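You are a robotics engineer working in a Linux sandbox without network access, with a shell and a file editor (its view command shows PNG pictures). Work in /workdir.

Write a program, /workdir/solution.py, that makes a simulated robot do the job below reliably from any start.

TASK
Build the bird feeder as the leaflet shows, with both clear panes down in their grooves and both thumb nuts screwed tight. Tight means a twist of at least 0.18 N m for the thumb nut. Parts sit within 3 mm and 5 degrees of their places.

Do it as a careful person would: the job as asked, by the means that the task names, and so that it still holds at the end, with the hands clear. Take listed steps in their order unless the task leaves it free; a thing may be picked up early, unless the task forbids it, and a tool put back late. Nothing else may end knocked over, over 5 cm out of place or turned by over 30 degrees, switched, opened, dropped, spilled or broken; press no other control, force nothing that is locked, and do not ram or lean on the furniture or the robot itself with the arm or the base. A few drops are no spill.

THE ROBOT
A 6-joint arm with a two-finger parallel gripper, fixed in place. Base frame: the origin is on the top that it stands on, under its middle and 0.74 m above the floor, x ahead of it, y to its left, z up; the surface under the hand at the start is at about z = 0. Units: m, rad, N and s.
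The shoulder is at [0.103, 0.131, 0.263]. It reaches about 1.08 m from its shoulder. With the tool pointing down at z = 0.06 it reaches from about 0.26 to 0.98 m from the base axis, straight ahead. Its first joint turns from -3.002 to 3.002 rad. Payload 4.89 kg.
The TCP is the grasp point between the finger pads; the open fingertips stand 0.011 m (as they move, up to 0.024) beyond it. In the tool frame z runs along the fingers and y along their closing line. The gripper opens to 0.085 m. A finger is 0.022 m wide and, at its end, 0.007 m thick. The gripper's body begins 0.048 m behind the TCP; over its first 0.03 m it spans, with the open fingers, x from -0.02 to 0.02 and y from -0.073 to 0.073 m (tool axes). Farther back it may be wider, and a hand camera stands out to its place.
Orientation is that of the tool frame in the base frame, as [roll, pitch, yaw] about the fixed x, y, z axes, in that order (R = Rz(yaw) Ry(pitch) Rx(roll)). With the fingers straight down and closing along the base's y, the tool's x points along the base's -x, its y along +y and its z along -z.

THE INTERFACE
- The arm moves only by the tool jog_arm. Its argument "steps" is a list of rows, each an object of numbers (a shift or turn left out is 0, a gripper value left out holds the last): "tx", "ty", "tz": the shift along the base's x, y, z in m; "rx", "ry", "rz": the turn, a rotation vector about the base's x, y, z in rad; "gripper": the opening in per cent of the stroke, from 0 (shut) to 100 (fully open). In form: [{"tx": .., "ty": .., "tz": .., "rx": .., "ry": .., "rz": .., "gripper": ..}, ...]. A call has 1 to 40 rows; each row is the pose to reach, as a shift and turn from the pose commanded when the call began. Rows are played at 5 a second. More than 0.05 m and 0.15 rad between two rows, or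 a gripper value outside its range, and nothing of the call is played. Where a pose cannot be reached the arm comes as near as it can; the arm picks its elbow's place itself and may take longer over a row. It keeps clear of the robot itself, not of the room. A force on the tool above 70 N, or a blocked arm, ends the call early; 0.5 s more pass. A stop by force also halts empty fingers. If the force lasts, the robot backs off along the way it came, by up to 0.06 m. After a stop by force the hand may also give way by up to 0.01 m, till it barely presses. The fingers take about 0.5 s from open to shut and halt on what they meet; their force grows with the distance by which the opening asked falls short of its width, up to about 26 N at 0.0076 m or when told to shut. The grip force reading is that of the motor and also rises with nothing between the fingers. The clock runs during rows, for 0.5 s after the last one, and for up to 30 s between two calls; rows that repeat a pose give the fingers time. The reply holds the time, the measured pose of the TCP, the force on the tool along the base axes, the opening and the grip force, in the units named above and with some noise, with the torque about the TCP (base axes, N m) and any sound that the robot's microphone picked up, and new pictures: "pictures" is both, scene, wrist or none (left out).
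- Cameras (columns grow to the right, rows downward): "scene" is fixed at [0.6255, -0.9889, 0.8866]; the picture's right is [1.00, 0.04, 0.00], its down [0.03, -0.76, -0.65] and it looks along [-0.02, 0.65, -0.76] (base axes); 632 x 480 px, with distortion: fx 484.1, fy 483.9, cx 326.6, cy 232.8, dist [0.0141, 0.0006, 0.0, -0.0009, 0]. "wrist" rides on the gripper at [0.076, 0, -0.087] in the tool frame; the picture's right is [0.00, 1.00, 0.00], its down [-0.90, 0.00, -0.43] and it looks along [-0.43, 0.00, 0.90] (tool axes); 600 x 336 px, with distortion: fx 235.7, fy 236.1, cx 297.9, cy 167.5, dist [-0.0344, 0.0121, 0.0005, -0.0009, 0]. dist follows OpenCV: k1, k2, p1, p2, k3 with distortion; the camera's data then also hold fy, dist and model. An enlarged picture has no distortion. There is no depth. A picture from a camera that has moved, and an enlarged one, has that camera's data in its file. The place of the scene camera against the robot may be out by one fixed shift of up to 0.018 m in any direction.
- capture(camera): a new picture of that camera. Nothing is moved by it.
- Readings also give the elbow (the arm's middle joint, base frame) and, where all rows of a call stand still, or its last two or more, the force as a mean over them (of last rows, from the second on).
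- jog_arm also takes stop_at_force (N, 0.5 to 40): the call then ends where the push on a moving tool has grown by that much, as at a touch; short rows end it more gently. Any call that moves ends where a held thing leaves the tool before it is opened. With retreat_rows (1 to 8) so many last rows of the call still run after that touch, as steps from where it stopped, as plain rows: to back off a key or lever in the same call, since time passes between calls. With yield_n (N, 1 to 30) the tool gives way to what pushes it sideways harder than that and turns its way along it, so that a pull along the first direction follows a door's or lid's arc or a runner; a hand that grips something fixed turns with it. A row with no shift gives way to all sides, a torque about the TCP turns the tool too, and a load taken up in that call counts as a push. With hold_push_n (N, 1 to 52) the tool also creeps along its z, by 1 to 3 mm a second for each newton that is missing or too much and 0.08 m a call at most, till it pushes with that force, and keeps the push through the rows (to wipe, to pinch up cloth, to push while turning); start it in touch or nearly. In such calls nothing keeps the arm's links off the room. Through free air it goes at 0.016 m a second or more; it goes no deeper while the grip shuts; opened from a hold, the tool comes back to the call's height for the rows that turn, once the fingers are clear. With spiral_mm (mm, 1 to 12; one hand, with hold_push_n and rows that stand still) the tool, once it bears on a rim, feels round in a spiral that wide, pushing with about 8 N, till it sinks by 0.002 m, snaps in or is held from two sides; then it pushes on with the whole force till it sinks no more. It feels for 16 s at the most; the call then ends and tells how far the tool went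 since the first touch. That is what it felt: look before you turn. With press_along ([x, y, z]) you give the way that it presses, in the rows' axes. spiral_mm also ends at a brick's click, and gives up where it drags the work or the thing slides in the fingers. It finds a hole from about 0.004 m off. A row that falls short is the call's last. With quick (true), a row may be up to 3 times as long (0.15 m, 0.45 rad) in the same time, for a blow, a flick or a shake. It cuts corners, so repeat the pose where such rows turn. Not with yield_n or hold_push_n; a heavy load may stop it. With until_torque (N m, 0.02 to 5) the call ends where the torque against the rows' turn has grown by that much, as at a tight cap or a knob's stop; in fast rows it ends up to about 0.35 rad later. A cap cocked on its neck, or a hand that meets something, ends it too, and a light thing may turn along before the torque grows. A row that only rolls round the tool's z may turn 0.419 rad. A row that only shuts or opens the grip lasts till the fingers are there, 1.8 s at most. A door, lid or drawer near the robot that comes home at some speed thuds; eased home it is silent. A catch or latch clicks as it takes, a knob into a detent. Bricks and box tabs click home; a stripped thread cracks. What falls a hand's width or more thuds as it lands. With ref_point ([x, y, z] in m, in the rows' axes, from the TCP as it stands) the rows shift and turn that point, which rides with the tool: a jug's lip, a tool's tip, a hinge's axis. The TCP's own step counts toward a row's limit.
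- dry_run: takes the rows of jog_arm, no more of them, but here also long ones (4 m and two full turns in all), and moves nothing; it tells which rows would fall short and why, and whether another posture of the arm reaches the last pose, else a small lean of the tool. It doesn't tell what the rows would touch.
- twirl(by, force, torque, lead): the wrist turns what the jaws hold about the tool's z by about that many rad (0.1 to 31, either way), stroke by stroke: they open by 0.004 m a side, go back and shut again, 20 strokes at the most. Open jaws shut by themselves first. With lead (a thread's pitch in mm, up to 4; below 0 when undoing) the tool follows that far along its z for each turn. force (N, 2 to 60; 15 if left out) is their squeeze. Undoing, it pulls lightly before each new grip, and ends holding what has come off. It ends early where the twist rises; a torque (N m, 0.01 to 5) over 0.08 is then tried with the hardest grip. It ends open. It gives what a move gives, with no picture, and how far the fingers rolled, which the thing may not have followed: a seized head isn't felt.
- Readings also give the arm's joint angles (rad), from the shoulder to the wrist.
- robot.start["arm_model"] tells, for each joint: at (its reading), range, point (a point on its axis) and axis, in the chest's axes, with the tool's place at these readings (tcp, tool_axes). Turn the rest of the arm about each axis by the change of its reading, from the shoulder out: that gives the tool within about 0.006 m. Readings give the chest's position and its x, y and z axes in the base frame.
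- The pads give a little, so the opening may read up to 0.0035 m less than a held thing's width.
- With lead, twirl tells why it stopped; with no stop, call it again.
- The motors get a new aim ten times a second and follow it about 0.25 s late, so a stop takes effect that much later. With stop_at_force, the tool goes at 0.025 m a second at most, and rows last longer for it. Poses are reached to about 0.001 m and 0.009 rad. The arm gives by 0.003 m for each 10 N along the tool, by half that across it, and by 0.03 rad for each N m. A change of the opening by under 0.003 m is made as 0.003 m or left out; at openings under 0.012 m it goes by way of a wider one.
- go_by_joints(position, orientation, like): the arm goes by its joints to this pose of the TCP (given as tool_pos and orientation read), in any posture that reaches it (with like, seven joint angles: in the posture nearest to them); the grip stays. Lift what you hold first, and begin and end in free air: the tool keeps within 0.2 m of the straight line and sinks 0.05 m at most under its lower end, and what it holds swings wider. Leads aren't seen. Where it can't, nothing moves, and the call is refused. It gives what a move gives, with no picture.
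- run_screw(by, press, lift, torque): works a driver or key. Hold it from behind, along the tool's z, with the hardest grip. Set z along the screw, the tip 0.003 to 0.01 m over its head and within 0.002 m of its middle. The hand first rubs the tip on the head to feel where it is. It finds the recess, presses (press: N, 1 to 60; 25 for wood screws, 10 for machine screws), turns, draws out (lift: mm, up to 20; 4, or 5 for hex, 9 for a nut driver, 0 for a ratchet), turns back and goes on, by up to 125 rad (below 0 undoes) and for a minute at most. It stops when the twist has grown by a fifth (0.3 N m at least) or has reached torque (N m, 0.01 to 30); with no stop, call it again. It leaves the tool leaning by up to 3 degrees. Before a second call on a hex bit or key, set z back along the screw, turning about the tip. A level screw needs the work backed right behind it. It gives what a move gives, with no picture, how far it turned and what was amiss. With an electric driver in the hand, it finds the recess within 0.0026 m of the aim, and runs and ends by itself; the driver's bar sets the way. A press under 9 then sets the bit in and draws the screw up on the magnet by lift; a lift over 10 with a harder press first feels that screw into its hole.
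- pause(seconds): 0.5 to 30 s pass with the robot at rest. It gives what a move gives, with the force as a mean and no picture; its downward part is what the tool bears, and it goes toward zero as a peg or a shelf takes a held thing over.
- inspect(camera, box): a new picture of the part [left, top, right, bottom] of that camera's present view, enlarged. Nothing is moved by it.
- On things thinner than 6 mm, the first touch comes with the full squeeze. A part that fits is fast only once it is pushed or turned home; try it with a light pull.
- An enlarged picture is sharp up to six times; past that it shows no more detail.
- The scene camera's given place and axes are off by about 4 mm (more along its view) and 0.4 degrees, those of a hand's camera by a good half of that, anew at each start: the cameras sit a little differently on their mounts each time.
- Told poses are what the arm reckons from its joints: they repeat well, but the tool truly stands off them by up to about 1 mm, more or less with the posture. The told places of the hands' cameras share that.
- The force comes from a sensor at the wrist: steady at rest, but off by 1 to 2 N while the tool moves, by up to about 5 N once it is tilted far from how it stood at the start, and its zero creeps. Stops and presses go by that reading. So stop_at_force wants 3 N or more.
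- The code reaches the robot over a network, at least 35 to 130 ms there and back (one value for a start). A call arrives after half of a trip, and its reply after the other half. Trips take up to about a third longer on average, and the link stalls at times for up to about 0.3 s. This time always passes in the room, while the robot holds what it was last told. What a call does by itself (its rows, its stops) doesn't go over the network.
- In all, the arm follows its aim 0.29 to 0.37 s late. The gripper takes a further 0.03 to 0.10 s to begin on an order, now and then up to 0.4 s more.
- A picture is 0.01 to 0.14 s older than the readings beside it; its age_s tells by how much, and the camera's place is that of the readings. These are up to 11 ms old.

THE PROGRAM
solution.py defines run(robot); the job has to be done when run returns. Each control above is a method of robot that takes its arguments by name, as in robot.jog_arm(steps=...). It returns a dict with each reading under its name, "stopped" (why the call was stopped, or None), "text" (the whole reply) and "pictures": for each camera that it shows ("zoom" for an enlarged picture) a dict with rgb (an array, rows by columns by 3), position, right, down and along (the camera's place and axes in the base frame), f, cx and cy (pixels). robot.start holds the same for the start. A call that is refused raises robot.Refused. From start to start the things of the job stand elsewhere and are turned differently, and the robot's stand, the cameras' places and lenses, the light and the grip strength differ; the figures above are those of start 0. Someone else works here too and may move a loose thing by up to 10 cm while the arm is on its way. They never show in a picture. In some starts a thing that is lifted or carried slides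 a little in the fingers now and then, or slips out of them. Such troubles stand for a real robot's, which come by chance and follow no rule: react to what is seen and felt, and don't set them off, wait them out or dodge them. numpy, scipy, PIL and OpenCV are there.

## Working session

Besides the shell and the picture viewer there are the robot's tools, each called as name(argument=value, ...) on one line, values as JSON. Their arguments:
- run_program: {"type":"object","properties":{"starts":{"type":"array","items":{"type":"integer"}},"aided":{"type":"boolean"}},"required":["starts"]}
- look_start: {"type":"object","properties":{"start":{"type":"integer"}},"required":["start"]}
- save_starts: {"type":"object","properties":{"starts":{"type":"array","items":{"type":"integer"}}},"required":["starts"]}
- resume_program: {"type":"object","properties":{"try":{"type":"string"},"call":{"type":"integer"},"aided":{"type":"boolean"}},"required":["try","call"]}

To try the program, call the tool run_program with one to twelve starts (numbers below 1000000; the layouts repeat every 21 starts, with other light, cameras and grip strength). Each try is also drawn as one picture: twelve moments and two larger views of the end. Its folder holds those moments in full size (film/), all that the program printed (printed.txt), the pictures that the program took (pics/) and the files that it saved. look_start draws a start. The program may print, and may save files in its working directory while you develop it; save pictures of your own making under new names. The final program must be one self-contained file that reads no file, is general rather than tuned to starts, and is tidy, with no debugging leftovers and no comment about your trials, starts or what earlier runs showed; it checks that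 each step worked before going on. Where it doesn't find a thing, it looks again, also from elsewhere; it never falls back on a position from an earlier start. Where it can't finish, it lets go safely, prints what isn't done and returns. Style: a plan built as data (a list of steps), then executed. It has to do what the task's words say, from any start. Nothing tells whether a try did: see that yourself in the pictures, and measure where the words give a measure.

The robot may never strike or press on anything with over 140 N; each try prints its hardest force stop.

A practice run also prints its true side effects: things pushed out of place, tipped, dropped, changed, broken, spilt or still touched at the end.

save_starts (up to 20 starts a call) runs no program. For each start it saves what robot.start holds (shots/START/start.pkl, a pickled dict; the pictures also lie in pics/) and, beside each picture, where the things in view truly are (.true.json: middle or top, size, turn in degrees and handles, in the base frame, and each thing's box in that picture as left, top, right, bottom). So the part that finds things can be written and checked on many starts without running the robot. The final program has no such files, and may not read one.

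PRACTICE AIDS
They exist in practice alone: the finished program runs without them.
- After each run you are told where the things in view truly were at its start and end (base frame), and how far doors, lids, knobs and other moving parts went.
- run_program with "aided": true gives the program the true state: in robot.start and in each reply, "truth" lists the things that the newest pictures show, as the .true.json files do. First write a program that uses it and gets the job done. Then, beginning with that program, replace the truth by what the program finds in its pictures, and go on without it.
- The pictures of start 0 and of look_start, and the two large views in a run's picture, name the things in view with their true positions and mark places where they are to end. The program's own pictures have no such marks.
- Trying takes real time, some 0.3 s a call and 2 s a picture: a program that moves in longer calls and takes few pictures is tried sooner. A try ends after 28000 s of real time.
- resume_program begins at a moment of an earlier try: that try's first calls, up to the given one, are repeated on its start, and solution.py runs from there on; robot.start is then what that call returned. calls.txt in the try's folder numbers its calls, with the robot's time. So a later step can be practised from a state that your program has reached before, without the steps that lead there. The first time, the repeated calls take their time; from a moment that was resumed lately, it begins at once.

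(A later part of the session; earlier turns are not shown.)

```bash
cd /workdir; wc -l src/*.py exp/dev_tail.py dev/*.py; ls runs | tail -20
```

```text
  102 src/00_head.py
  134 src/10_shapes.py
  110 src/20_kit.py
  211 src/30_views.py
  104 src/35_search.py
   70 src/40_body.py
   64 src/45_arm.py
   81 src/50_bench.py
   41 src/55_plan.py
  121 src/60_routes.py
  165 src/70_survey.py
  121 src/80_build.py
   88 exp/dev_tail.py
   22 dev/c1.py
   21 dev/c2.py
   40 dev/d1.py
   23 dev/f1.py
   19 dev/f2.py
   50 dev/f3.py
   39 dev/f4.py
   55 dev/lib.py
   14 dev/m1.py
    8 dev/m2.py
   23 dev/m3.py
   10 dev/mk.py
   13 dev/mont.py
    5 dev/o2.py
   27 dev/ortho.py
   17 dev/p1.py
   10 dev/show.py
   10 dev/sv.py
    7 dev/t1.py
 1825 total
002_start1
003_start0
004_start0
005_start0
006_start0
007_start0
008_start0
009_start0
009_start12
010_start0
010_start1
010_start10
010_start12
010_start2
010_start3
010_start4
010_start5
010_start6
010_start8
011_start0
```

```bash
cd /workdir; cat src/00_head.py src/10_shapes.py src/20_kit.py
```

```text
"""Builds the bird feeder of the leaflet with a six-joint arm, a parallel gripper and two cameras."""
import math
from dataclasses import dataclass, field
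from functools import cache, cached_property

import cv2
import numpy as np
from scipy import ndimage
from scipy.spatial.transform import Rotation

MM = 0.001
DEG = math.pi / 180
UP = np.array([0.0, 0.0, 1.0])


class Trouble(Exception):
    """A step did not work out; the message says what was seen or felt."""


# ---------------------------------------------------------------- geometry

def unit(v):
    v = np.asarray(v, float)
    return v / np.maximum(np.linalg.norm(v, axis=-1, keepdims=True), 1e-12)


def rot(vector):
    return cv2.Rodrigues(np.asarray(vector, float))[0]


def rotvec(matrix):
    return Rotation.from_matrix(matrix).as_rotvec()


def pose(position=(0, 0, 0), turn=None):
    T = np.eye(4)
    T[:3, 3] = position
    if turn is not None:
        T[:3, :3] = turn
    return T


def flat(x=0.0, y=0.0, z=0.0, yaw=0.0):
    return pose((x, y, z), rot(UP * yaw))


def inverse(T):
    return pose(-T[:3, :3].T @ T[:3, 3], T[:3, :3].T)


def apply(T, points):
    return np.asarray(points, float) @ T[:3, :3].T + T[:3, 3]


def shifted(T, by):
    return pose(T[:3, 3] + by, T[:3, :3])


def yaw_of(T):
    return math.atan2(T[1, 0], T[0, 0])


def tilt_of(T):
    return math.acos(np.clip(T[2, 2], -1, 1))


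def wrap(angle, period=2 * math.pi):
    return (angle + period / 2) % period - period / 2


def heading(angle):
    return np.array([math.cos(angle), math.sin(angle), 0.0])


def apart(A, B):
    """Distance and angle between two poses."""
    return np.linalg.norm(A[:3, 3] - B[:3, 3]), np.linalg.norm(rotvec(A[:3, :3] @ B[:3, :3].T))


def aligned(T, like, turns):
    """Of the poses in which a thing with that many like sides looks as at T, the one turned nearest to `like`."""
    off = yaw_of(inverse(T) @ like)
    return T @ flat(yaw=off - wrap(off, 2 * math.pi / turns) if turns else off)


def between(A, B, share):
    turn = rot(rotvec(B[:3, :3] @ A[:3, :3].T) * share)
    return pose(A[:3, 3] + (B[:3, 3] - A[:3, 3]) * share, turn @ A[:3, :3])


def straight(A, B, step=0.045, turn=0.135):
    """Poses from A (left out) to B, at most so far apart."""
    distance, angle = apart(A, B)
    count = max(1, math.ceil(max(distance / step, angle / turn)))
    return [between(A, B, (i + 1) / count) for i in range(count)]


def hand(position, facing, lean=0.0):
    """Tool pose with the fingers down, the camera looking toward `facing`, the fingertips leaning that way."""
    ahead = heading(facing)
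    side = np.cross(UP, ahead)
    return pose(position, rot(-side * lean) @ np.column_stack([-ahead, side, -UP]))


# ---------------------------------------------------------------- shapes

ALONG_X = np.array([[0.0, 0, 1], [1, 0, 0], [0, 1, 0]])
ALONG_Y = np.array([[1.0, 0, 0], [0, 0, -1], [0, 1, 0]])
FACES = 18


class Shape:
    """Convex solids and the edges that show on them. Sizes are given in mm and kept in m."""

    def __init__(self, colour=None, spacing=3.0):
        self.colour, self.spacing = colour, spacing
        self.solids = np.zeros((0, FACES, 4))       # outward normal and offset of each face
        self.edges = np.zeros((0, 7))               # point, direction, signed radius of a round flank
        self.skin = np.zeros((0, 3))                # points all over the surface
        self.paint = {}                             # colour: points that show it

    def line(self, a, b, radius=0.0):
        a, b = np.array(a, float), np.array(b, float)
        count = max(1, int(np.linalg.norm(b - a) / self.spacing + 0.37))
        points = a + (b - a) * ((np.arange(count) + 0.5) / count)[:, None]
        rest = np.tile([*unit(b - a), radius * MM], (count, 1))
        self.edges = np.vstack([self.edges, np.hstack([points * MM, rest])])
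        return self

    def path(self, *points):
            self.line(a, b)
        return self

    def ring(self, centre, radius, axes=np.eye(3), count=None):
        count = count or max(16, int(2 * math.pi * radius / self.spacing))
        angles = (np.arange(count) + 0.5) * 2 * math.pi / count
        out = np.column_stack([np.cos(angles), np.sin(angles), np.zeros(count)])
        rows = [(out @ axes.T * radius + centre) * MM, np.cross(UP, out) @ axes.T, np.zeros((count, 1))]
        self.edges = np.vstack([self.edges, np.hstack(rows)])
        return self

    def prism(self, outline, low, high, axes=np.eye(3), edges=True, painted=True):
        """A convex, anticlockwise outline drawn out along the third of the axes."""
        outline = np.array(outline, float)
        foot, top = (np.column_stack([outline, np.full(len(outline), h)]) @ axes.T for h in (low, high))
        normals = unit(np.cross(np.roll(foot, -1, 0) - foot, axes[:, 2]))
        faces = [[*n, n @ p * MM] for n, p in zip(normals, foot)]
        faces += [[*-axes[:, 2], -low * MM]] + [[*axes[:, 2], high * MM]] * (FACES - 1 - len(outline))
        self.solids = np.concatenate([self.solids, [faces]])
        middle = (foot.mean(0) + top.mean(0)) / 2
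        skin = []
        for i in range(len(outline)):
            if edges:
                self.line(foot[i - 1], foot[i]).line(top[i - 1], top[i]).line(foot[i], top[i])
            across = np.linspace(foot[i - 1], foot[i], int(np.linalg.norm(foot[i] - foot[i - 1]) / 9) + 1, False)
            for rise in np.linspace(0, high - low, int((high - low) / 9) + 2):
                skin.append(across + rise * axes[:, 2])
            skin += [(across + foot.mean(0)) / 2 + rise * axes[:, 2] for rise in (0, high - low)]
        skin = np.vstack(skin)
        self.skin = np.vstack([self.skin, skin * MM])
        if painted:
            some = skin[np.random.default_rng(0).permutation(len(skin))[:40]]
            self.painted(self.colour, (middle + 0.75 * (some - middle)) * MM)
        return self

    def box(self, x, y, z, **how):
        (x0, x1), (y0, y1) = sorted(x), sorted(y)
        return self.prism([(x0, y0), (x1, y0), (x1, y1), (x0, y1)], *z, **how)

    def cylinder(self, centre, radius, low, high, axes=np.eye(3), rims=(0, 1), flanks=True, painted=True):
        angles = np.arange(FACES - 2) * 2 * math.pi / (FACES - 2)
        outline = np.column_stack([np.cos(angles), np.sin(angles)]) * radius + centre
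        self.prism(outline, low, high, axes, edges=False, painted=painted)
        ends = [axes @ (*centre, h) for h in (low, high)]
        for rim in rims:
            self.ring(ends[rim], radius, axes)
        return self.line(*ends, radius).line(*ends, -radius) if flanks else self

    def add(self, other, T):
        edges = np.hstack([apply(T, other.edges[:, :3]), other.edges[:, 3:6] @ T[:3, :3].T, other.edges[:, 6:]])
        self.edges = np.vstack([self.edges, edges])
        self.solids = np.concatenate([self.solids, other.solids_at(T)])
        self.skin = np.vstack([self.skin, apply(T, other.skin)])
        for colour, points in other.paint.items():
            self.painted(colour, apply(T, points))
        return self

    def painted(self, colour, points):
        self.paint[colour] = np.vstack([self.paint.get(colour, points[:0]), points])

    @cached_property
    def bounds(self):
        return self.skin.min(0), self.skin.max(0)

    def footprint(self, T):
        return cv2.convexHull(apply(T, self.skin)[:, :2].astype(np.float32) * 1000)

    def solids_at(self, T):
        normals = self.solids[..., :3] @ T[:3, :3].T
        return np.concatenate([normals, (self.solids[..., 3] + normals @ T[:3, 3])[..., None]], -1)

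    def outline(self, T, eye):
        """Edge points and their directions at the pose T, with round flanks as seen from the eye."""
        points, along, radius = apply(T, self.edges[:, :3]), self.edges[:, 3:6] @ T[:3, :3].T, self.edges[:, 6:]
        toward = eye - points
        toward -= along * np.sum(toward * along, 1, keepdims=True)
        near = np.minimum(abs(radius) / np.maximum(np.linalg.norm(toward, axis=1, keepdims=True), 1e-9), 1)
        toward = unit(toward)
        return points + abs(radius) * near * toward + radius * np.sqrt(1 - near ** 2) * np.cross(along, toward), along


def crossed(eye, points, solids, grow):
    """For each solid and point, whether the way from the eye to the point runs through the grown solid."""
    room = (solids[..., 3] + grow - solids[..., :3] @ eye).astype(np.float32)[..., None]
    speed = (solids[..., :3] @ (points - eye).T).astype(np.float32)
    when = room / np.where(abs(speed) < 1e-9, np.float32(1e-9), speed)
    enter = np.where(speed <= -1e-9, when, 0).max(1)
    leave = np.where(speed > -1e-9, when, 1).min(1)
    return np.maximum(enter, 0) < np.minimum(leave, 1)


def hidden(eye, points, solids, grow=-0.3 * MM):
    """Which of the points the solids hide from the eye."""
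    if not len(solids) or not len(points):
        return np.zeros(len(points), bool)
    middle = points.mean(0, keepdims=True)
    near = crossed(eye, middle, solids, np.linalg.norm(points - middle, axis=1).max() + max(grow, 0))[:, 0]
    return crossed(eye, points, solids[near], grow).any(0)


def distances(points, solids):
    """How far each point is outside the nearest solid (never more than the true distance)."""
    if not len(solids) or not len(points):
        return np.ones(len(points))
    return (solids[..., :3] @ points.T - solids[..., 3:]).max(1).min(0)


# ---------------------------------------------------------------- the kit

def floor_shape():
    s = Shape("brown", 4).box((-160, 160), (-100, 100), (0, 18), edges=False)
    for k in (1, -1):
        s.line((-148, 100 * k, 18), (148, 100 * k, 18)).line((160 * k, -88, 18), (160 * k, 88, 18))
        s.cylinder((70 * k, 0), 3.9, 18, 168, rims=(1,), painted=False)
        s.cylinder((25 * k, 0), 3, 18, 24, rims=(1,), flanks=False, painted=False)
        s.box((54.7 * k, 60.5 * k), (-45, 45), (18, 24), painted=False)
        s.box((79.5 * k, 85.4 * k), (-45, 45), (18, 24), painted=False)
        s.ring((128 * k, 45 * k, 18), 6.1).ring((127.8 * k, -45 * k, 18), 21.1)
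        for j in (1, -1):
            for x, y, top in (((60.3, 82), (72.8, 78.3), 41.7), ((60.3, 82), (91.5, 97.6), 41.7),
                              ((76, 82), (78.3, 91.5), 41.7), ((60.3, 76), (78.3, 91.5), 31)):
                s.box(np.multiply(x, k), np.multiply(y, j), (18, top), painted=False)
    return s


def leaflet_shape():
    """The leaning sheet with its printed grid, and the room behind it."""
    s = Shape(spacing=10)
    rise = np.array([0, math.sin(30 * DEG), math.cos(30 * DEG)])
    s.prism([(0.5, 0), (190, 0), (154, 266)], -213, 213, ALONG_X, edges=False, painted=False)
    lines = [((-213, v), (213, v)) for v in (0, 7, 96, 186, 274, 307)]
    lines += [((u, 0), (u, 307)) for u in (-213, 213)] + [((u, 7), (u, 274)) for u in (-205, -123, 41, 205)]
    lines += [((u, 96), (u, 274)) for u in (-41, 123)]
    for ends in lines:
        s.line(*[(u, 0, 0) + rise * v for u, v in ends])
    return s


def gable_shape():
    """The grooves are in the face toward +y."""
    s = Shape("wood").prism([(-50, 0), (50, 0), (50, 85), (14, 110), (-14, 110), (-50, 85)], -9, 9, ALONG_Y)
    for k in (1, -1):
        near, far = (33.8 * k, 96.3), (38.2 * k, 93.2)
        s.path((near[0], 9, 20), *[(x, y, z) for (x, z), y in ((near, 9), (near, 4), (far, 4), (far, 9))],
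               (far[0], 9, 20))
    return s.ring((0, 0, 110), 4.4)


def roof_shape():
    s = Shape("green").box((-95, 95), (-14, 14), (38.3, 58))
    s.prism([(14, 38.3), (68, 0), (70.2, 7.2), (14, 45.5)], -95, 95, ALONG_X, edges=False)
    s.prism([(-68, 0), (-14, 38.3), (-14, 45.5), (-70.2, 7.2)], -95, 95, ALONG_X, edges=False)
    for k in (1, -1):
        s.path((95, 14 * k, 45.5), (95, 70.2 * k, 7.2), (-95, 70.2 * k, 7.2), (-95, 14 * k, 45.5), (95, 14 * k, 45.5))
        s.ring((70 * k, 0, 58), 4.4)
    return s


def perch_rack_shape():
    s = Shape("wood").box((-55, 55), (-40, 40), (0, 4))
    for x in ((-55, -45), (45, 55)):
        for y in ((-40, -28.3), (-15.7, 15.7), (28.3, 40)):
            s.box(x, y, (4, 21.3))
    return s


def peg_block_shape():
    return Shape("wood").box((-45, 45), (-20, 20), (0, 25)).ring((24, 0, 25), 7.3).ring((-24, 0, 25), 7.3)


def stand_shape():
    s = Shape("wood").box((-45, 45), (-95, 95), (0, 6))
    for slot, half in ((-72, 9.8), (-15, 9.8), (35, 2.3), (75, 2.3)):
        for k in (1, -1):
            s.box((-45, 45), (slot + k * half, slot + k * (half + 6.8)), (6, 26), painted=False)
    return s


def ring_shape(colour, outer, inner, height, bevel=0.0):
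    s = Shape(colour, 1.5).cylinder((0, 0), outer, 0, height - bevel)
    return s.ring((0, 0, height - bevel), inner)


@dataclass(eq=False)
class Kind:
    """A sort of thing. Its origin is under its middle, and the fingers close along its y."""
    name: str
    shape: Shape
    turns: int = 2              # it looks the same at this many turns about z; 0 if it is round
    width: float = 0.0          # between the fingers
    tips: float = 0.0           # height on it down to which the fingertips go
    offsets: tuple = (0.0,)     # places along its x where it may be taken
    holds: tuple = ()           # (kind, pose) of what a holder comes with


WEDGE = Kind("seed wedge", Shape("wood").prism([(-20, 0), (20, 0), (20, 12), (0, 26), (-20, 12)], -45, 45, ALONG_X),
             2, 40 * MM, 3.5 * MM, (22 * MM,))
PERCH = Kind("perch", Shape("wood").cylinder((0, 6), 6, -74.5, 74.5, ALONG_X), 2, 12 * MM, -2 * MM)
DISH = Kind("water dish", Shape("blue").cylinder((0, 0), 24.8, 16, 33.6).ring((0, 0, 33.6), 21.7)
            .cylinder((0, 0), 20.6, 0, 16, rims=(0,)), 0, 50 * MM, 18 * MM)
PEG = Kind("suet peg", Shape("red", 2).cylinder((0, 0), 6, 0, 79.2), 0, 12 * MM, 58 * MM)
ROLL = Kind("suet roll", ring_shape("wood", 23, 7.5, 45, 1.6), 0, 46 * MM, 19 * MM)
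GABLE = Kind("gable", gable_shape(), 1, 18 * MM, 88 * MM)
PANE = Kind("pane", Shape("glass").box((-65, 65), (-1.5, 1.5), (0, 76)), 2, 3 * MM, 56 * MM)
ROOF = Kind("roof", roof_shape(), 2, 28 * MM, 47 * MM)
WASHER = Kind("washer", ring_shape("black", 11, 4.5, 9), 0, 22 * MM, 1.5 * MM)
NUT = Kind("thumb nut", Shape("brass", 1.5).cylinder((0, 0), 13.35, 6, 15.7).ring((0, 0, 15.7), 4.4)
           .cylinder((0, 0), 8, 0, 6, rims=(), flanks=False, painted=False), 0, 27 * MM, 6 * MM)

FLOOR = Kind("feeder floor", floor_shape())
LEAFLET = Kind("leaflet", leaflet_shape(), 1)
PEG_BLOCK = Kind("peg block", peg_block_shape(), holds=tuple((PEG, flat(x * MM, 0, 5 * MM)) for x in (24, -24)))
PERCH_RACK = Kind("perch rack", perch_rack_shape(), holds=tuple((PERCH, flat(0, y * MM, 14 * MM)) for y in (22, -22)))
STAND = Kind("gable stand", stand_shape(), 1, holds=tuple(
    (kind, flat(0, y * MM, 6 * MM)) for kind, y in ((GABLE, -72), (GABLE, -15), (PANE, 35), (PANE, 75))))
```

```bash
cd /workdir; cat src/30_views.py src/35_search.py src/40_body.py src/45_arm.py
```

```text
# ---------------------------------------------------------------- pictures

# Hue and its spread in degrees, then the least and the most depth of colour.
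COLOURS = {"brown": (47, 8, 0.28, 0.9), "wood": (62, 11, 0.13, 0.65), "red": (14, 14, 0.65, 9),
           "blue": (-138, 22, 0.25, 9), "green": (132, 25, 0.2, 9), "brass": (75, 14, 0.7, 9),
           "glass": (-175, 35, 0.07, 0.25)}


def ramp(values, none, full):
    return np.clip((values - none) / (full - none), 0, 1)


def twisted(T, twist):
    """T after a small shift and turn in its own axes."""
    return T @ pose(twist[:3], rot(twist[3:]))


def told_place(picture):
    left, _, right = np.linalg.svd(np.column_stack([picture[name] for name in ("right", "down", "along")]))
    return pose(picture["position"], left @ right)


class Mount:
    """How a camera sits on what carries it: as told, and the correction that has been found for that."""

    def __init__(self, told):
        self.told, self.twist = told, np.zeros(6)


class View:
    """A picture with its camera. `screens` are the solids of the robot that block its sight."""

    def __init__(self, picture, mount, carrier, screens):
        self.told, self.mount, self.screens = carrier @ mount.told, mount, screens
        self.focal = np.array([picture["f"], picture.get("fy", picture["f"])], float)
        self.middle = np.array([picture["cx"], picture["cy"]], float) - 0.5
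        self.dist = np.array(picture.get("dist", np.zeros(5)), float)
        self.rgb = np.ascontiguousarray(picture["rgb"])
        self.size = np.array(self.rgb.shape[1::-1])
        self.maps = {}

    @property
    def camera(self):
        return twisted(self.told, self.mount.twist)

    @property
    def eye(self):
        return self.camera[:3, 3]

    def project(self, points):
        """Pixels of the points, and whether they lie in the picture."""
        local = apply(inverse(self.camera), points)
        depth = np.maximum(local[..., 2], 0.005)
        x, y = local[..., 0] / depth, local[..., 1] / depth
        if self.dist.any():
            k1, k2, p1, p2, k3 = self.dist
            r = np.minimum(x * x + y * y, 4)
            gain = 1 + r * (k1 + r * (k2 + r * k3))
            x, y = x * gain + 2 * p1 * x * y + p2 * (r + 2 * x * x), y * gain + 2 * p2 * x * y + p1 * (r + 2 * y * y)
        pixels = np.stack([x, y], -1) * self.focal + self.middle
        return pixels, (local[..., 2] > 0.02) & np.all((pixels > 1) & (pixels < self.size - 2), -1)

    def on_level(self, pixels, height):
        """Where the rays through the pixels meet a level plane."""
        plain = (np.reshape(pixels, (-1, 1, 2)) - self.middle) / self.focal
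        plain = cv2.undistortPoints(plain, np.eye(3), self.dist).reshape(-1, 2)
        rays = np.column_stack([plain, np.ones(len(plain))]) @ self.camera[:3, :3].T
        return self.eye + rays * (height - self.eye[2]) / np.minimum(rays[:, 2:], -1e-3)

    def sees(self, points, solids=()):
        seen = self.project(points)[1]
        seen[seen] = ~hidden(self.eye, points[seen], self.screens, grow=1.5 * MM)
        seen[seen] = ~hidden(self.eye, points[seen], solids)
        return seen

    def tones(self, blur):
        """The picture as log brightness and two log colour ratios, which shade and exposure hardly change."""
        if blur not in self.maps:
            logs = np.log(cv2.GaussianBlur(self.rgb.astype(np.float32), (0, 0), blur) + 14)
            self.maps[blur] = logs @ np.array([[0.3, 1, 0], [0.5, -1, 1], [0.2, 0, -1]], np.float32)
        return self.maps[blur]

    def share(self, colour):
        """How much each pixel is of that colour, judged against the grey of the table."""
        if "hue" not in self.maps:
            tones = self.tones(0.8)
            some = tones[::3, ::3].reshape(-1, 3)
            some = some[some[:, 0] > min(math.log(60), np.median(some[:, 0]))]
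            grey = np.array([np.median(some[:, 0]), 0, 0])
            for within in (0.3, 0.15, 0.08):
                near = some[np.linalg.norm(some[:, 1:] - grey[1:], axis=1) < within]
                grey = np.median(near, 0) if len(near) > 200 else grey
            light, red, yellow = np.moveaxis(tones - grey.astype(np.float32), -1, 0)
            self.maps.update(light=light, hue=np.arctan2(yellow, red) / DEG, depth=np.hypot(red, yellow))
        if colour not in self.maps:
            if colour == "black":
                share = ramp(self.maps["light"], -0.4, -0.75) * ramp(self.maps["depth"], 0.3, 0.15)
            else:
                hue, spread, least, most = COLOURS[colour]
                share = ramp(abs(wrap(self.maps["hue"] - hue, 360)), spread * 1.7, spread)
                share *= ramp(self.maps["depth"], least / 2, least) * ramp(self.maps["depth"], most * 1.4, most)
            self.maps[colour] = share.astype(np.float32)
        return self.maps[colour]

    def edginess(self, spread):
        """For eight directions, how clear an edge runs that way within `spread` pixels."""
        if ("edges", spread) not in self.maps:
            tones = self.tones(0.8)
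            across, down = (cv2.Sobel(tones, cv2.CV_32F, *way, scale=1 / 8) for way in ((1, 0), (0, 1)))
            xx, xy, yy = (np.sum(a * b, -1) for a, b in ((across, across), (across, down), (down, down)))
            strength, twice = (xx + yy) / (xx + yy + 0.04 ** 2), np.arctan2(2 * xy, xx - yy)
            disc = cv2.getStructuringElement(cv2.MORPH_ELLIPSE, (2 * spread + 1,) * 2)
            maps = [strength * np.maximum(-np.cos(twice - k * math.pi / 4), 0) ** 2 for k in range(8)]
            maps = np.array([cv2.GaussianBlur(cv2.dilate(m, disc), (0, 0), 0.5 + spread / 2) for m in maps])
            self.maps["edges", spread] = (maps - 0.5 * np.roll(maps, 4, 0)).astype(np.float16)
        return self.maps["edges", spread]

    def cells(self, points):
        """Row and column of each point, held within the picture."""
        pixels = np.clip(np.rint(self.project(points)[0]), 0, self.size - 1).astype(int)
        return pixels[..., 1], pixels[..., 0]

    def edge_offsets(self, points, along, reach):
        """Looks for an edge across each point, up to `reach` m to either side.

        Returns its offset (m), its weight, and the direction in space that this offset measures.
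        """
        pixels = self.project(points)[0]
        slope = np.stack([(self.project(points + step * 1e-5)[0] - pixels) / 1e-5 for step in np.eye(3)], -1)
        tangent = np.einsum("nij,nj->ni", slope, along)
        length = np.linalg.norm(tangent, axis=1)
        tangent = unit(tangent)
        normal = tangent[:, ::-1] * [1, -1]
        measure = np.einsum("ni,nij->nj", normal, slope)
        scale = np.linalg.norm(measure, axis=1)
        span = np.maximum(reach * scale, 2.0)[:, None]
        stride = 0.5 if np.median(span) < 8 else 1.0
        count = int(min(np.percentile(span, 80), 60) / stride) + 3
        steps = np.arange(-count, count + 1) * stride
        tones = self.tones(0.8 if stride < 1 else 1.3)
        profile = 0
        for aside in (-2, 0, 2):
            at = ((pixels + tangent * aside * stride)[:, None] + normal[:, None] * steps[:, None]).astype(np.float32)
            profile = profile + cv2.remap(tones, at, None, cv2.INTER_LINEAR, borderMode=cv2.BORDER_REPLICATE) / 3
        change = np.linalg.norm(profile[:, 2:] - profile[:, :-2], axis=-1) / (2 * stride)
        before, here, after = change[:, :-2], change[:, 1:-1], change[:, 2:]
        steps = steps[2:-2]
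        strength = here ** 2 / (here ** 2 + 0.03 ** 2)
        worth = strength * np.exp(-(steps / span) ** 2) * ((here >= before) & (here > after) & (abs(steps) <= span))
        best = np.arange(len(points)), worth.argmax(1)
        bend = np.minimum(before[best] + after[best] - 2 * here[best], -1e-6)
        offset = steps[best[1]] + stride * np.clip((before[best] - after[best]) / (2 * bend), -0.5, 0.5)
        weight = strength[best] * (worth[best] > 0.03) * np.minimum(length / scale * 1.5, 1)
        return offset / scale, weight, measure / scale[:, None], scale


@dataclass
class Fit:
    T: np.ndarray
    match: float            # share of the edges in sight that were found where the pose puts them
    count: int              # edge points in sight
    colour: float = 0.0     # how much more of the thing's colour lies on it than around it

    @property
    def score(self):
        return self.match + self.colour


def fit(shape, T, views, freedom, reach=4 * MM, others=(), mount=None, level=False):
    """Moves a shape from the pose T onto the edges in the views.

    `freedom` is how far it may plausibly shift and turn along its own axes, `others` are solids that may hide it.
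    With `level` these axes are upright, however the thing lies. With `mount`, that camera's seat is fitted too.
    """
    if level and tilt_of(T) > 1e-6:
        lying = pose(turn=T[:3, :3])
        found = fit(Shape().add(shape, lying), pose(T[:3, 3]), views, freedom, reach, others)
        return Fit(found.T @ lying, found.match, found.count)
    spread = np.maximum(np.concatenate([freedom, [3 * MM] * 3 + [0.3 * DEG] * 3 if mount else np.zeros(6)]), 1e-8)
    state = np.concatenate([np.zeros(6), mount.twist if mount else np.zeros(6)])
    start, sight, match, count = T, [None] * len(views), 0.0, 0
    reaches = [reach] * 2 + [max(reach * 0.7 ** k, 0.8 * MM) for k in range(1, 9)]
    for turn, reach in enumerate(reaches):
        rows = []
        for i, view in enumerate(views):
            points, along = shape.outline(T, view.eye)
            if turn % 4 == 0:
                sight[i] = view.sees(points, np.concatenate([shape.solids_at(T), np.reshape(others, (-1, FACES, 4))]))
            points, along = points[sight[i]], along[sight[i]]
            if len(points):
                offset, weight, measure, scale = view.edge_offsets(points, along, reach)
                moves = [sign * part @ F[:3, :3] for sign, F in ((1, T), (-1, view.camera))
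                         for part in (measure, np.cross(points - F[:3, 3], measure))]
                rows.append(np.column_stack([offset, weight, 0.08 * MM + 0.4 / scale, *moves]))
        if not rows:
            return Fit(T, 0.0, 0)
        rows = np.vstack(rows)
        offset, weight, noise, moves = rows[:, 0], rows[:, 1], rows[:, 2], rows[:, 3:] * spread
        change = np.zeros(12)
        for _ in range(4):
            trust = weight / (1 + ((offset - moves @ change) / (noise + reach / 4)) ** 2) ** 2 / (3 * noise) ** 2
            change = np.linalg.solve(moves.T * trust @ moves + np.eye(12), moves.T @ (trust * offset) - state / spread)
        state += change * spread
        T = twisted(start, state[:6])
        if mount:
            mount.twist = state[6:].copy()
        match = float(np.mean((abs(offset - moves @ change) < 2.5 * noise) & (weight > 0.08)))
        count = len(rows)
    return Fit(T, match, count)


# ---------------------------------------------------------------- finding things

NO_SOLIDS = np.zeros((0, FACES, 4))
ON_TABLE = np.array([10 * MM, 10 * MM, 0, 0, 0, 5 * DEG])


def thinned(rows, most):
    return rows[np.linspace(0, len(rows) - 1, min(most, len(rows))).astype(int)]


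def square(radius, step):
    """Level offsets on a grid."""
    ticks = np.arange(-math.ceil(radius / step), math.ceil(radius / step) + 1) * step
    return np.stack([*np.meshgrid(ticks, ticks, indexing="ij"), np.zeros((len(ticks),) * 2)], -1)


def surround(skin):
    """Points on the table just outside a thing."""
    ways = np.array([heading(a) for a in np.arange(24) * 15 * DEG])
    corners = skin[np.argmax(skin @ ways.T, 0)] * [1, 1, 0] + ways * 7 * MM
    return np.vstack([corners + (np.roll(corners, 1, 0) - corners) * k for k in (0, 0.33, 0.67)])


def likeness(shape, T, views, others, offsets=np.zeros((1, 3)), slack=2 * MM):
    """How well the shape's edges and its colours agree with the views, at T moved by each of the offsets."""
    solids = np.concatenate([shape.solids_at(T), others])
    around = surround(apply(T, shape.skin))
    total, weights = np.zeros((2, len(offsets))), 0.0
    for view in views:
        points, along = (thinned(rows, 160) for rows in shape.outline(T, view.eye))
        seen = view.sees(points, solids)
        if seen.sum() < 12:
            continue
        points, along = points[seen], along[seen]
        scale = view.focal[0] / np.linalg.norm(points.mean(0) - view.eye)
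        tangent = view.project(points + along * 1e-4)[0] - view.project(points)[0]
        way = np.rint(np.arctan2(tangent[:, 1], tangent[:, 0]) * 8 / math.pi).astype(int) % 8
        edges = view.edginess(int(2 ** np.clip(round(math.log2(slack * scale)), 0, 4)))
        edges = edges[(way, *view.cells(points + offsets[:, None]))].mean(1, dtype=np.float32)
        colours = []
        for colour, paint in shape.paint.items():
            inside, outside = apply(T, thinned(paint, 40)), around[view.sees(around, solids)]
            inside = inside[view.sees(inside, others)]
            if len(inside) > 4 and (colour != "glass" or len(shape.paint) == 1):
                shares = [view.share(colour)[view.cells(p + offsets[:, None])].sum(1) / max(len(p), 1)
                          for p in (inside, outside)]
                colours.append(shares[0] - shares[1])
        weight = seen.mean() * min(scale, 1000)
        total += weight * np.array([edges, np.mean(colours, 0) if colours else edges])
        weights += weight
    return total / max(weights, 1e-9)


def spots(shape, rest, views, others, centre, radius, most):
    """Places near the centre where the views show the shape's colour."""
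    paint = apply(rest, shape.paint[shape.colour])
    size = np.ptp(apply(rest, shape.skin)[:, :2], axis=0).min()
    step = float(np.clip(size / 5, 5 * MM, 15 * MM))
    grid = square(radius + size, step) + [*centre[:2], paint[:, 2].mean()]
    points = grid.reshape(-1, 3)
    shown, looks = np.zeros(len(points)), np.zeros(len(points))
    for view in views:
        seen = view.project(points)[1]
        share = view.share(shape.colour)[view.cells(points)] * seen
        tinted = share > 0.2
        behind = view.eye + (points[tinted] - view.eye) * view.eye[2] / (view.eye[2] - points[0, 2])
        seen[tinted] = view.sees(behind, others)
        weight = seen / np.linalg.norm(points - view.eye, axis=1) ** 2
        shown, looks = shown + share * weight, looks + weight
    shown = (shown / np.maximum(looks, 1e-9)).reshape(grid.shape[:2])
    shown = ndimage.gaussian_filter(shown, size / 4 / step) - 0.7 * ndimage.gaussian_filter(shown, size / step)
    within = np.linalg.norm(grid[..., :2] - centre[:2], axis=-1) < radius + size / 2
    peaks = np.argwhere((shown == ndimage.maximum_filter(shown, 5)) & (shown > 0.05) & within)
    return [grid[i, j] * [1, 1, 0] for i, j in sorted(peaks, key=lambda p: -shown[tuple(p)])[:most]]


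def match_near(shape, rest, yaws, views, others, place, radius):
    """The best fit of the shape, resting as `rest` and turned by one of the yaws, around a place."""
    views = sorted((v for v in views if v.sees(place[None] + UP * 0.01, others)[0] or radius > 0.05),
                   key=lambda v: np.linalg.norm(v.eye - place))[:4]
    step, pitch = max(2.5 * MM, radius / 7), yaws[1] - yaws[0] if len(yaws) > 1 else 0.0
    while True:
        offsets, trials = square(radius, step).reshape(-1, 3), []
        for yaw in yaws:
            score = likeness(shape, flat(*place, yaw) @ rest, views, others, offsets, step * 0.7).sum(0)
            trials.append((score.max(), place + offsets[score.argmax()], yaw))
        _, place, yaw = max(trials, key=lambda trial: trial[0])
        if step < 4.5 * MM:
            break
        radius, step, yaws = 3.5 * step, step / 3, np.unique(yaw + pitch * np.linspace(-1, 1, 5))
    found = fit(shape, flat(*place, yaw) @ rest, views, ON_TABLE, max(1.5 * step, 4 * MM), others, level=True)
    found.colour = likeness(shape, found.T, views, others)[1, 0]
    return found


def search(shape, turns, views, others, centre, radius, rest=np.eye(4), most=6):
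    """Fits of the shape on the table within the radius of the centre, the best first."""
    size = np.linalg.norm(apply(rest, shape.skin)[:, :2], axis=1).max()
    yaws = np.arange(0, 2 * math.pi / turns, max(7 * MM / size, 5 * DEG)) if turns else [0.0]
    fits = [match_near(shape, rest, yaws, views, others, place, max(0.55 * size, 12 * MM))
            for place in spots(shape, rest, views, others, centre, radius, most)]
    return sorted(fits, key=lambda found: -found.score)


# ---------------------------------------------------------------- the robot's body

STROKE = 85 * MM
LENS = np.array([0.076, 0.0, -0.087])           # the wrist camera in the tool frame
PIVOT = np.array([0.06, 0.0, 0.263])            # where the first two joint axes cross
UPPER_ARM, FOREARM, SIDESTEP, WRIST, HAND = 0.425, 0.392, 0.134, 0.1, 0.242
PEDESTAL = Kind("robot's stand", Shape().cylinder((0, 0), 128, 0, 20).box((-135, 152), (-222, 137), (68, 102))
                .cylinder((60, 0), 80, 102, 330))


def tip_of(gap):
    """How far the fingertips stand beyond the TCP at an opening."""
    return math.sqrt((57 * MM) ** 2 - (gap / 2 - 5.9 * MM) ** 2) - 32.4 * MM


@cache
def hand_shape(gap_mm):
    """The gripper with its camera in the tool frame. The first five solids are those that the camera sees."""
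    half, tip = gap_mm / 2, tip_of(gap_mm * MM) / MM
    s = Shape()
    for k in (1, -1):
        finger = [(half, tip - 38), (half + 12.5, tip - 38), (half + 12.5, tip - 19), (half + 7.5, tip), (half, tip)]
        links = [(12, -85), (66 + half / 6, -85), (66 + half / 6, -60), (half + 34, tip - 46), (half + 14, tip - 34),
                 (half + 2, tip - 38)]
        for outline, width in ((finger, 11), (links, 19.5)):
            s.prism([(k * y, z) for y, z in outline][::k], -width, width, ALONG_X)
    s.prism([(-38, -84), (38, -84), (38, -68), (19, -48), (-19, -48), (-38, -68)], -20, 20, ALONG_X)
    s.box((-54, -30), (-18, 18), (-120, -84)).cylinder((0, 0), 38, -200, -84)
    s.prism([(73, -116), (96, -105), (85, -83), (62, -94)], -14, 14, ALONG_Y)
    return s.prism([(37, -127), (68, -112), (68, -103), (37, -117)], -6, 6, ALONG_Y)


class Posture:
    """How the arm stands with the tool at T. It is false where the arm can't stand so."""

    def __init__(self, T):
        self.T, self.wrist = T, T[:3, 3] - HAND * T[:3, 2]
        radius = max(math.hypot(*(self.wrist - PIVOT)[:2]), SIDESTEP)
        self.swing = math.atan2(*(self.wrist - PIVOT)[1::-1]) - math.asin(SIDESTEP / radius)
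        self.ahead, self.side = heading(self.swing), heading(self.swing + math.pi / 2)
        self.link = unit(np.cross(T[:3, 2], self.side))
        self.knuckle = self.wrist - WRIST * self.link - SIDESTEP * self.side
        cosine = (np.sum((self.knuckle - PIVOT) ** 2) - UPPER_ARM ** 2 - FOREARM ** 2) / (2 * UPPER_ARM * FOREARM)
        self.bend = math.acos(np.clip(cosine, -1, 1))
        self.roll = math.atan2(T[:3, 1] @ self.link, -T[:3, 0] @ self.link)
        self.spare = min(radius - np.clip(0.645 - self.wrist[2], 0.21, 0.295),
                         math.hypot(*(T[:3, 3] - PIVOT)[:2]) - 0.125)

    def __bool__(self):
        return bool(self.spare > 0 and 0.15 < self.bend < 2.8 and abs(self.roll) < 3.02 and abs(self.swing) < 2.9)

    def strain(self):
        """Grows toward the ends of the arm's range."""
        return 12 * max(0.5 - self.bend, 0) + 4 * max(abs(self.roll) - 2.7, 0) + 60 * max(0.02 - self.spare, 0)

    def balls(self):
        """Centres and radii that cover the links."""
        out, down = self.knuckle - PIVOT, self.T[:3, 2]
        rise = math.atan2(out[2], out @ self.ahead)
        rise += math.atan2(FOREARM * math.sin(self.bend), UPPER_ARM + FOREARM * math.cos(self.bend))
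        elbow = PIVOT + UPPER_ARM * (self.ahead * math.cos(rise) + UP * math.sin(rise))
        aside = SIDESTEP * self.side
        links = ((PIVOT + aside, elbow + aside, 0.062, 9), (elbow + aside, elbow, 0.065, 3),
                 (elbow, self.knuckle, 0.05, 12), (self.knuckle, self.knuckle + aside, 0.05, 4),
                 (self.knuckle + aside - 0.02 * self.link, self.wrist, 0.048, 4),
                 (self.wrist - 0.02 * down, self.wrist + 0.06 * down, 0.048, 3))
        balls = np.vstack([np.linspace([*a, size], [*b, size], count) for a, b, size, count in links])
        return balls[:, :3], balls[:, 3]


# ---------------------------------------------------------------- moving and looking

class Arm:
    """Drives the robot and keeps its latest readings."""

    def __init__(self, robot):
        self.robot = robot
        pictures = self.note(robot.start)["pictures"]
        self.mounts = {"wrist": Mount(inverse(self.T) @ told_place(pictures["wrist"])),
                       "scene": Mount(told_place(pictures["scene"]))}

    def note(self, reply, aim=None):
        """Takes in a reply. Rows count from the commanded pose, which is tracked through the readings."""
        self.T = pose(reply["tool_pos"], Rotation.from_euler("xyz", reply["orientation"]).as_matrix())
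        self.gap, self.stopped = reply["finger_gap"], reply["stopped"]
        self.force = np.array(reply["contact_force"])
        if aim is None or self.stopped or apart(aim, self.T)[0] > 6 * MM:
            self.aim, self.moves = self.T, 1
        elif apart(aim, self.aim)[0] > 3 * MM and np.linalg.norm(self.force) < 4:
            self.moves += 1
            self.aim = between(aim, self.T, max(1 / self.moves, 0.12))
        else:
            self.aim = aim
        return reply

    def rows(self, poses, opening=None):
        names = ("tx", "ty", "tz", "rx", "ry", "rz")
        grip = {} if opening is None else {"gripper": float(np.clip(100 * opening / STROKE, 0, 100))}
        moves = ([*T[:3, 3] - self.aim[:3, 3], *rotvec(T[:3, :3] @ self.aim[:3, :3].T)] for T in poses)
        return [{**dict(zip(names, map(float, move))), **grip} for move in moves]

    def move(self, *poses, opening=None, step=0.045, **options):
        """Goes through the poses in straight pieces. Returns whether it got there unstopped."""
        path = [T for A, B in zip((self.aim,) + poses, poses) for T in straight(A, B, step)]
        path.append(path[-1])
        while path:
            part, path = path[:38], path[38:]
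            self.note(self.robot.jog_arm(steps=self.rows(part, opening), **options), part[-1])
            if self.stopped:
                return False
            path = path and straight(self.aim, path[0]) + path[1:]
        return True

    def grip(self, opening):
        self.note(self.robot.jog_arm(steps=self.rows([self.aim] * 2, opening)), self.aim)

    def view(self, camera, picture):
        screens = hand_shape(round(self.gap / MM)).solids_at(self.T)
        if camera == "wrist":
            return View(picture, self.mounts[camera], self.T, screens[:5])
        return View(picture, self.mounts[camera], np.eye(4), screens)

    def look(self, camera="wrist"):
        return self.view(camera, self.robot.capture(camera=camera)["pictures"][camera])

    def look_closer(self, wide, points, camera="wrist"):
        """An enlarged view of these points in the present wide view."""
        pixels = np.clip(wide.project(points)[0], 0, wide.size)
        half = wide.size / 2 * np.clip((np.ptp(pixels, axis=0) / wide.size).max() * 1.15, 1 / 6, 0.9)
        middle = np.clip((pixels.min(0) + pixels.max(0)) / 2, half, wide.size - half)
        box = [int(v) for v in (*(middle - half), *(middle + half))]
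        return self.view(camera, self.robot.inspect(camera=camera, box=box)["pictures"]["zoom"])
```

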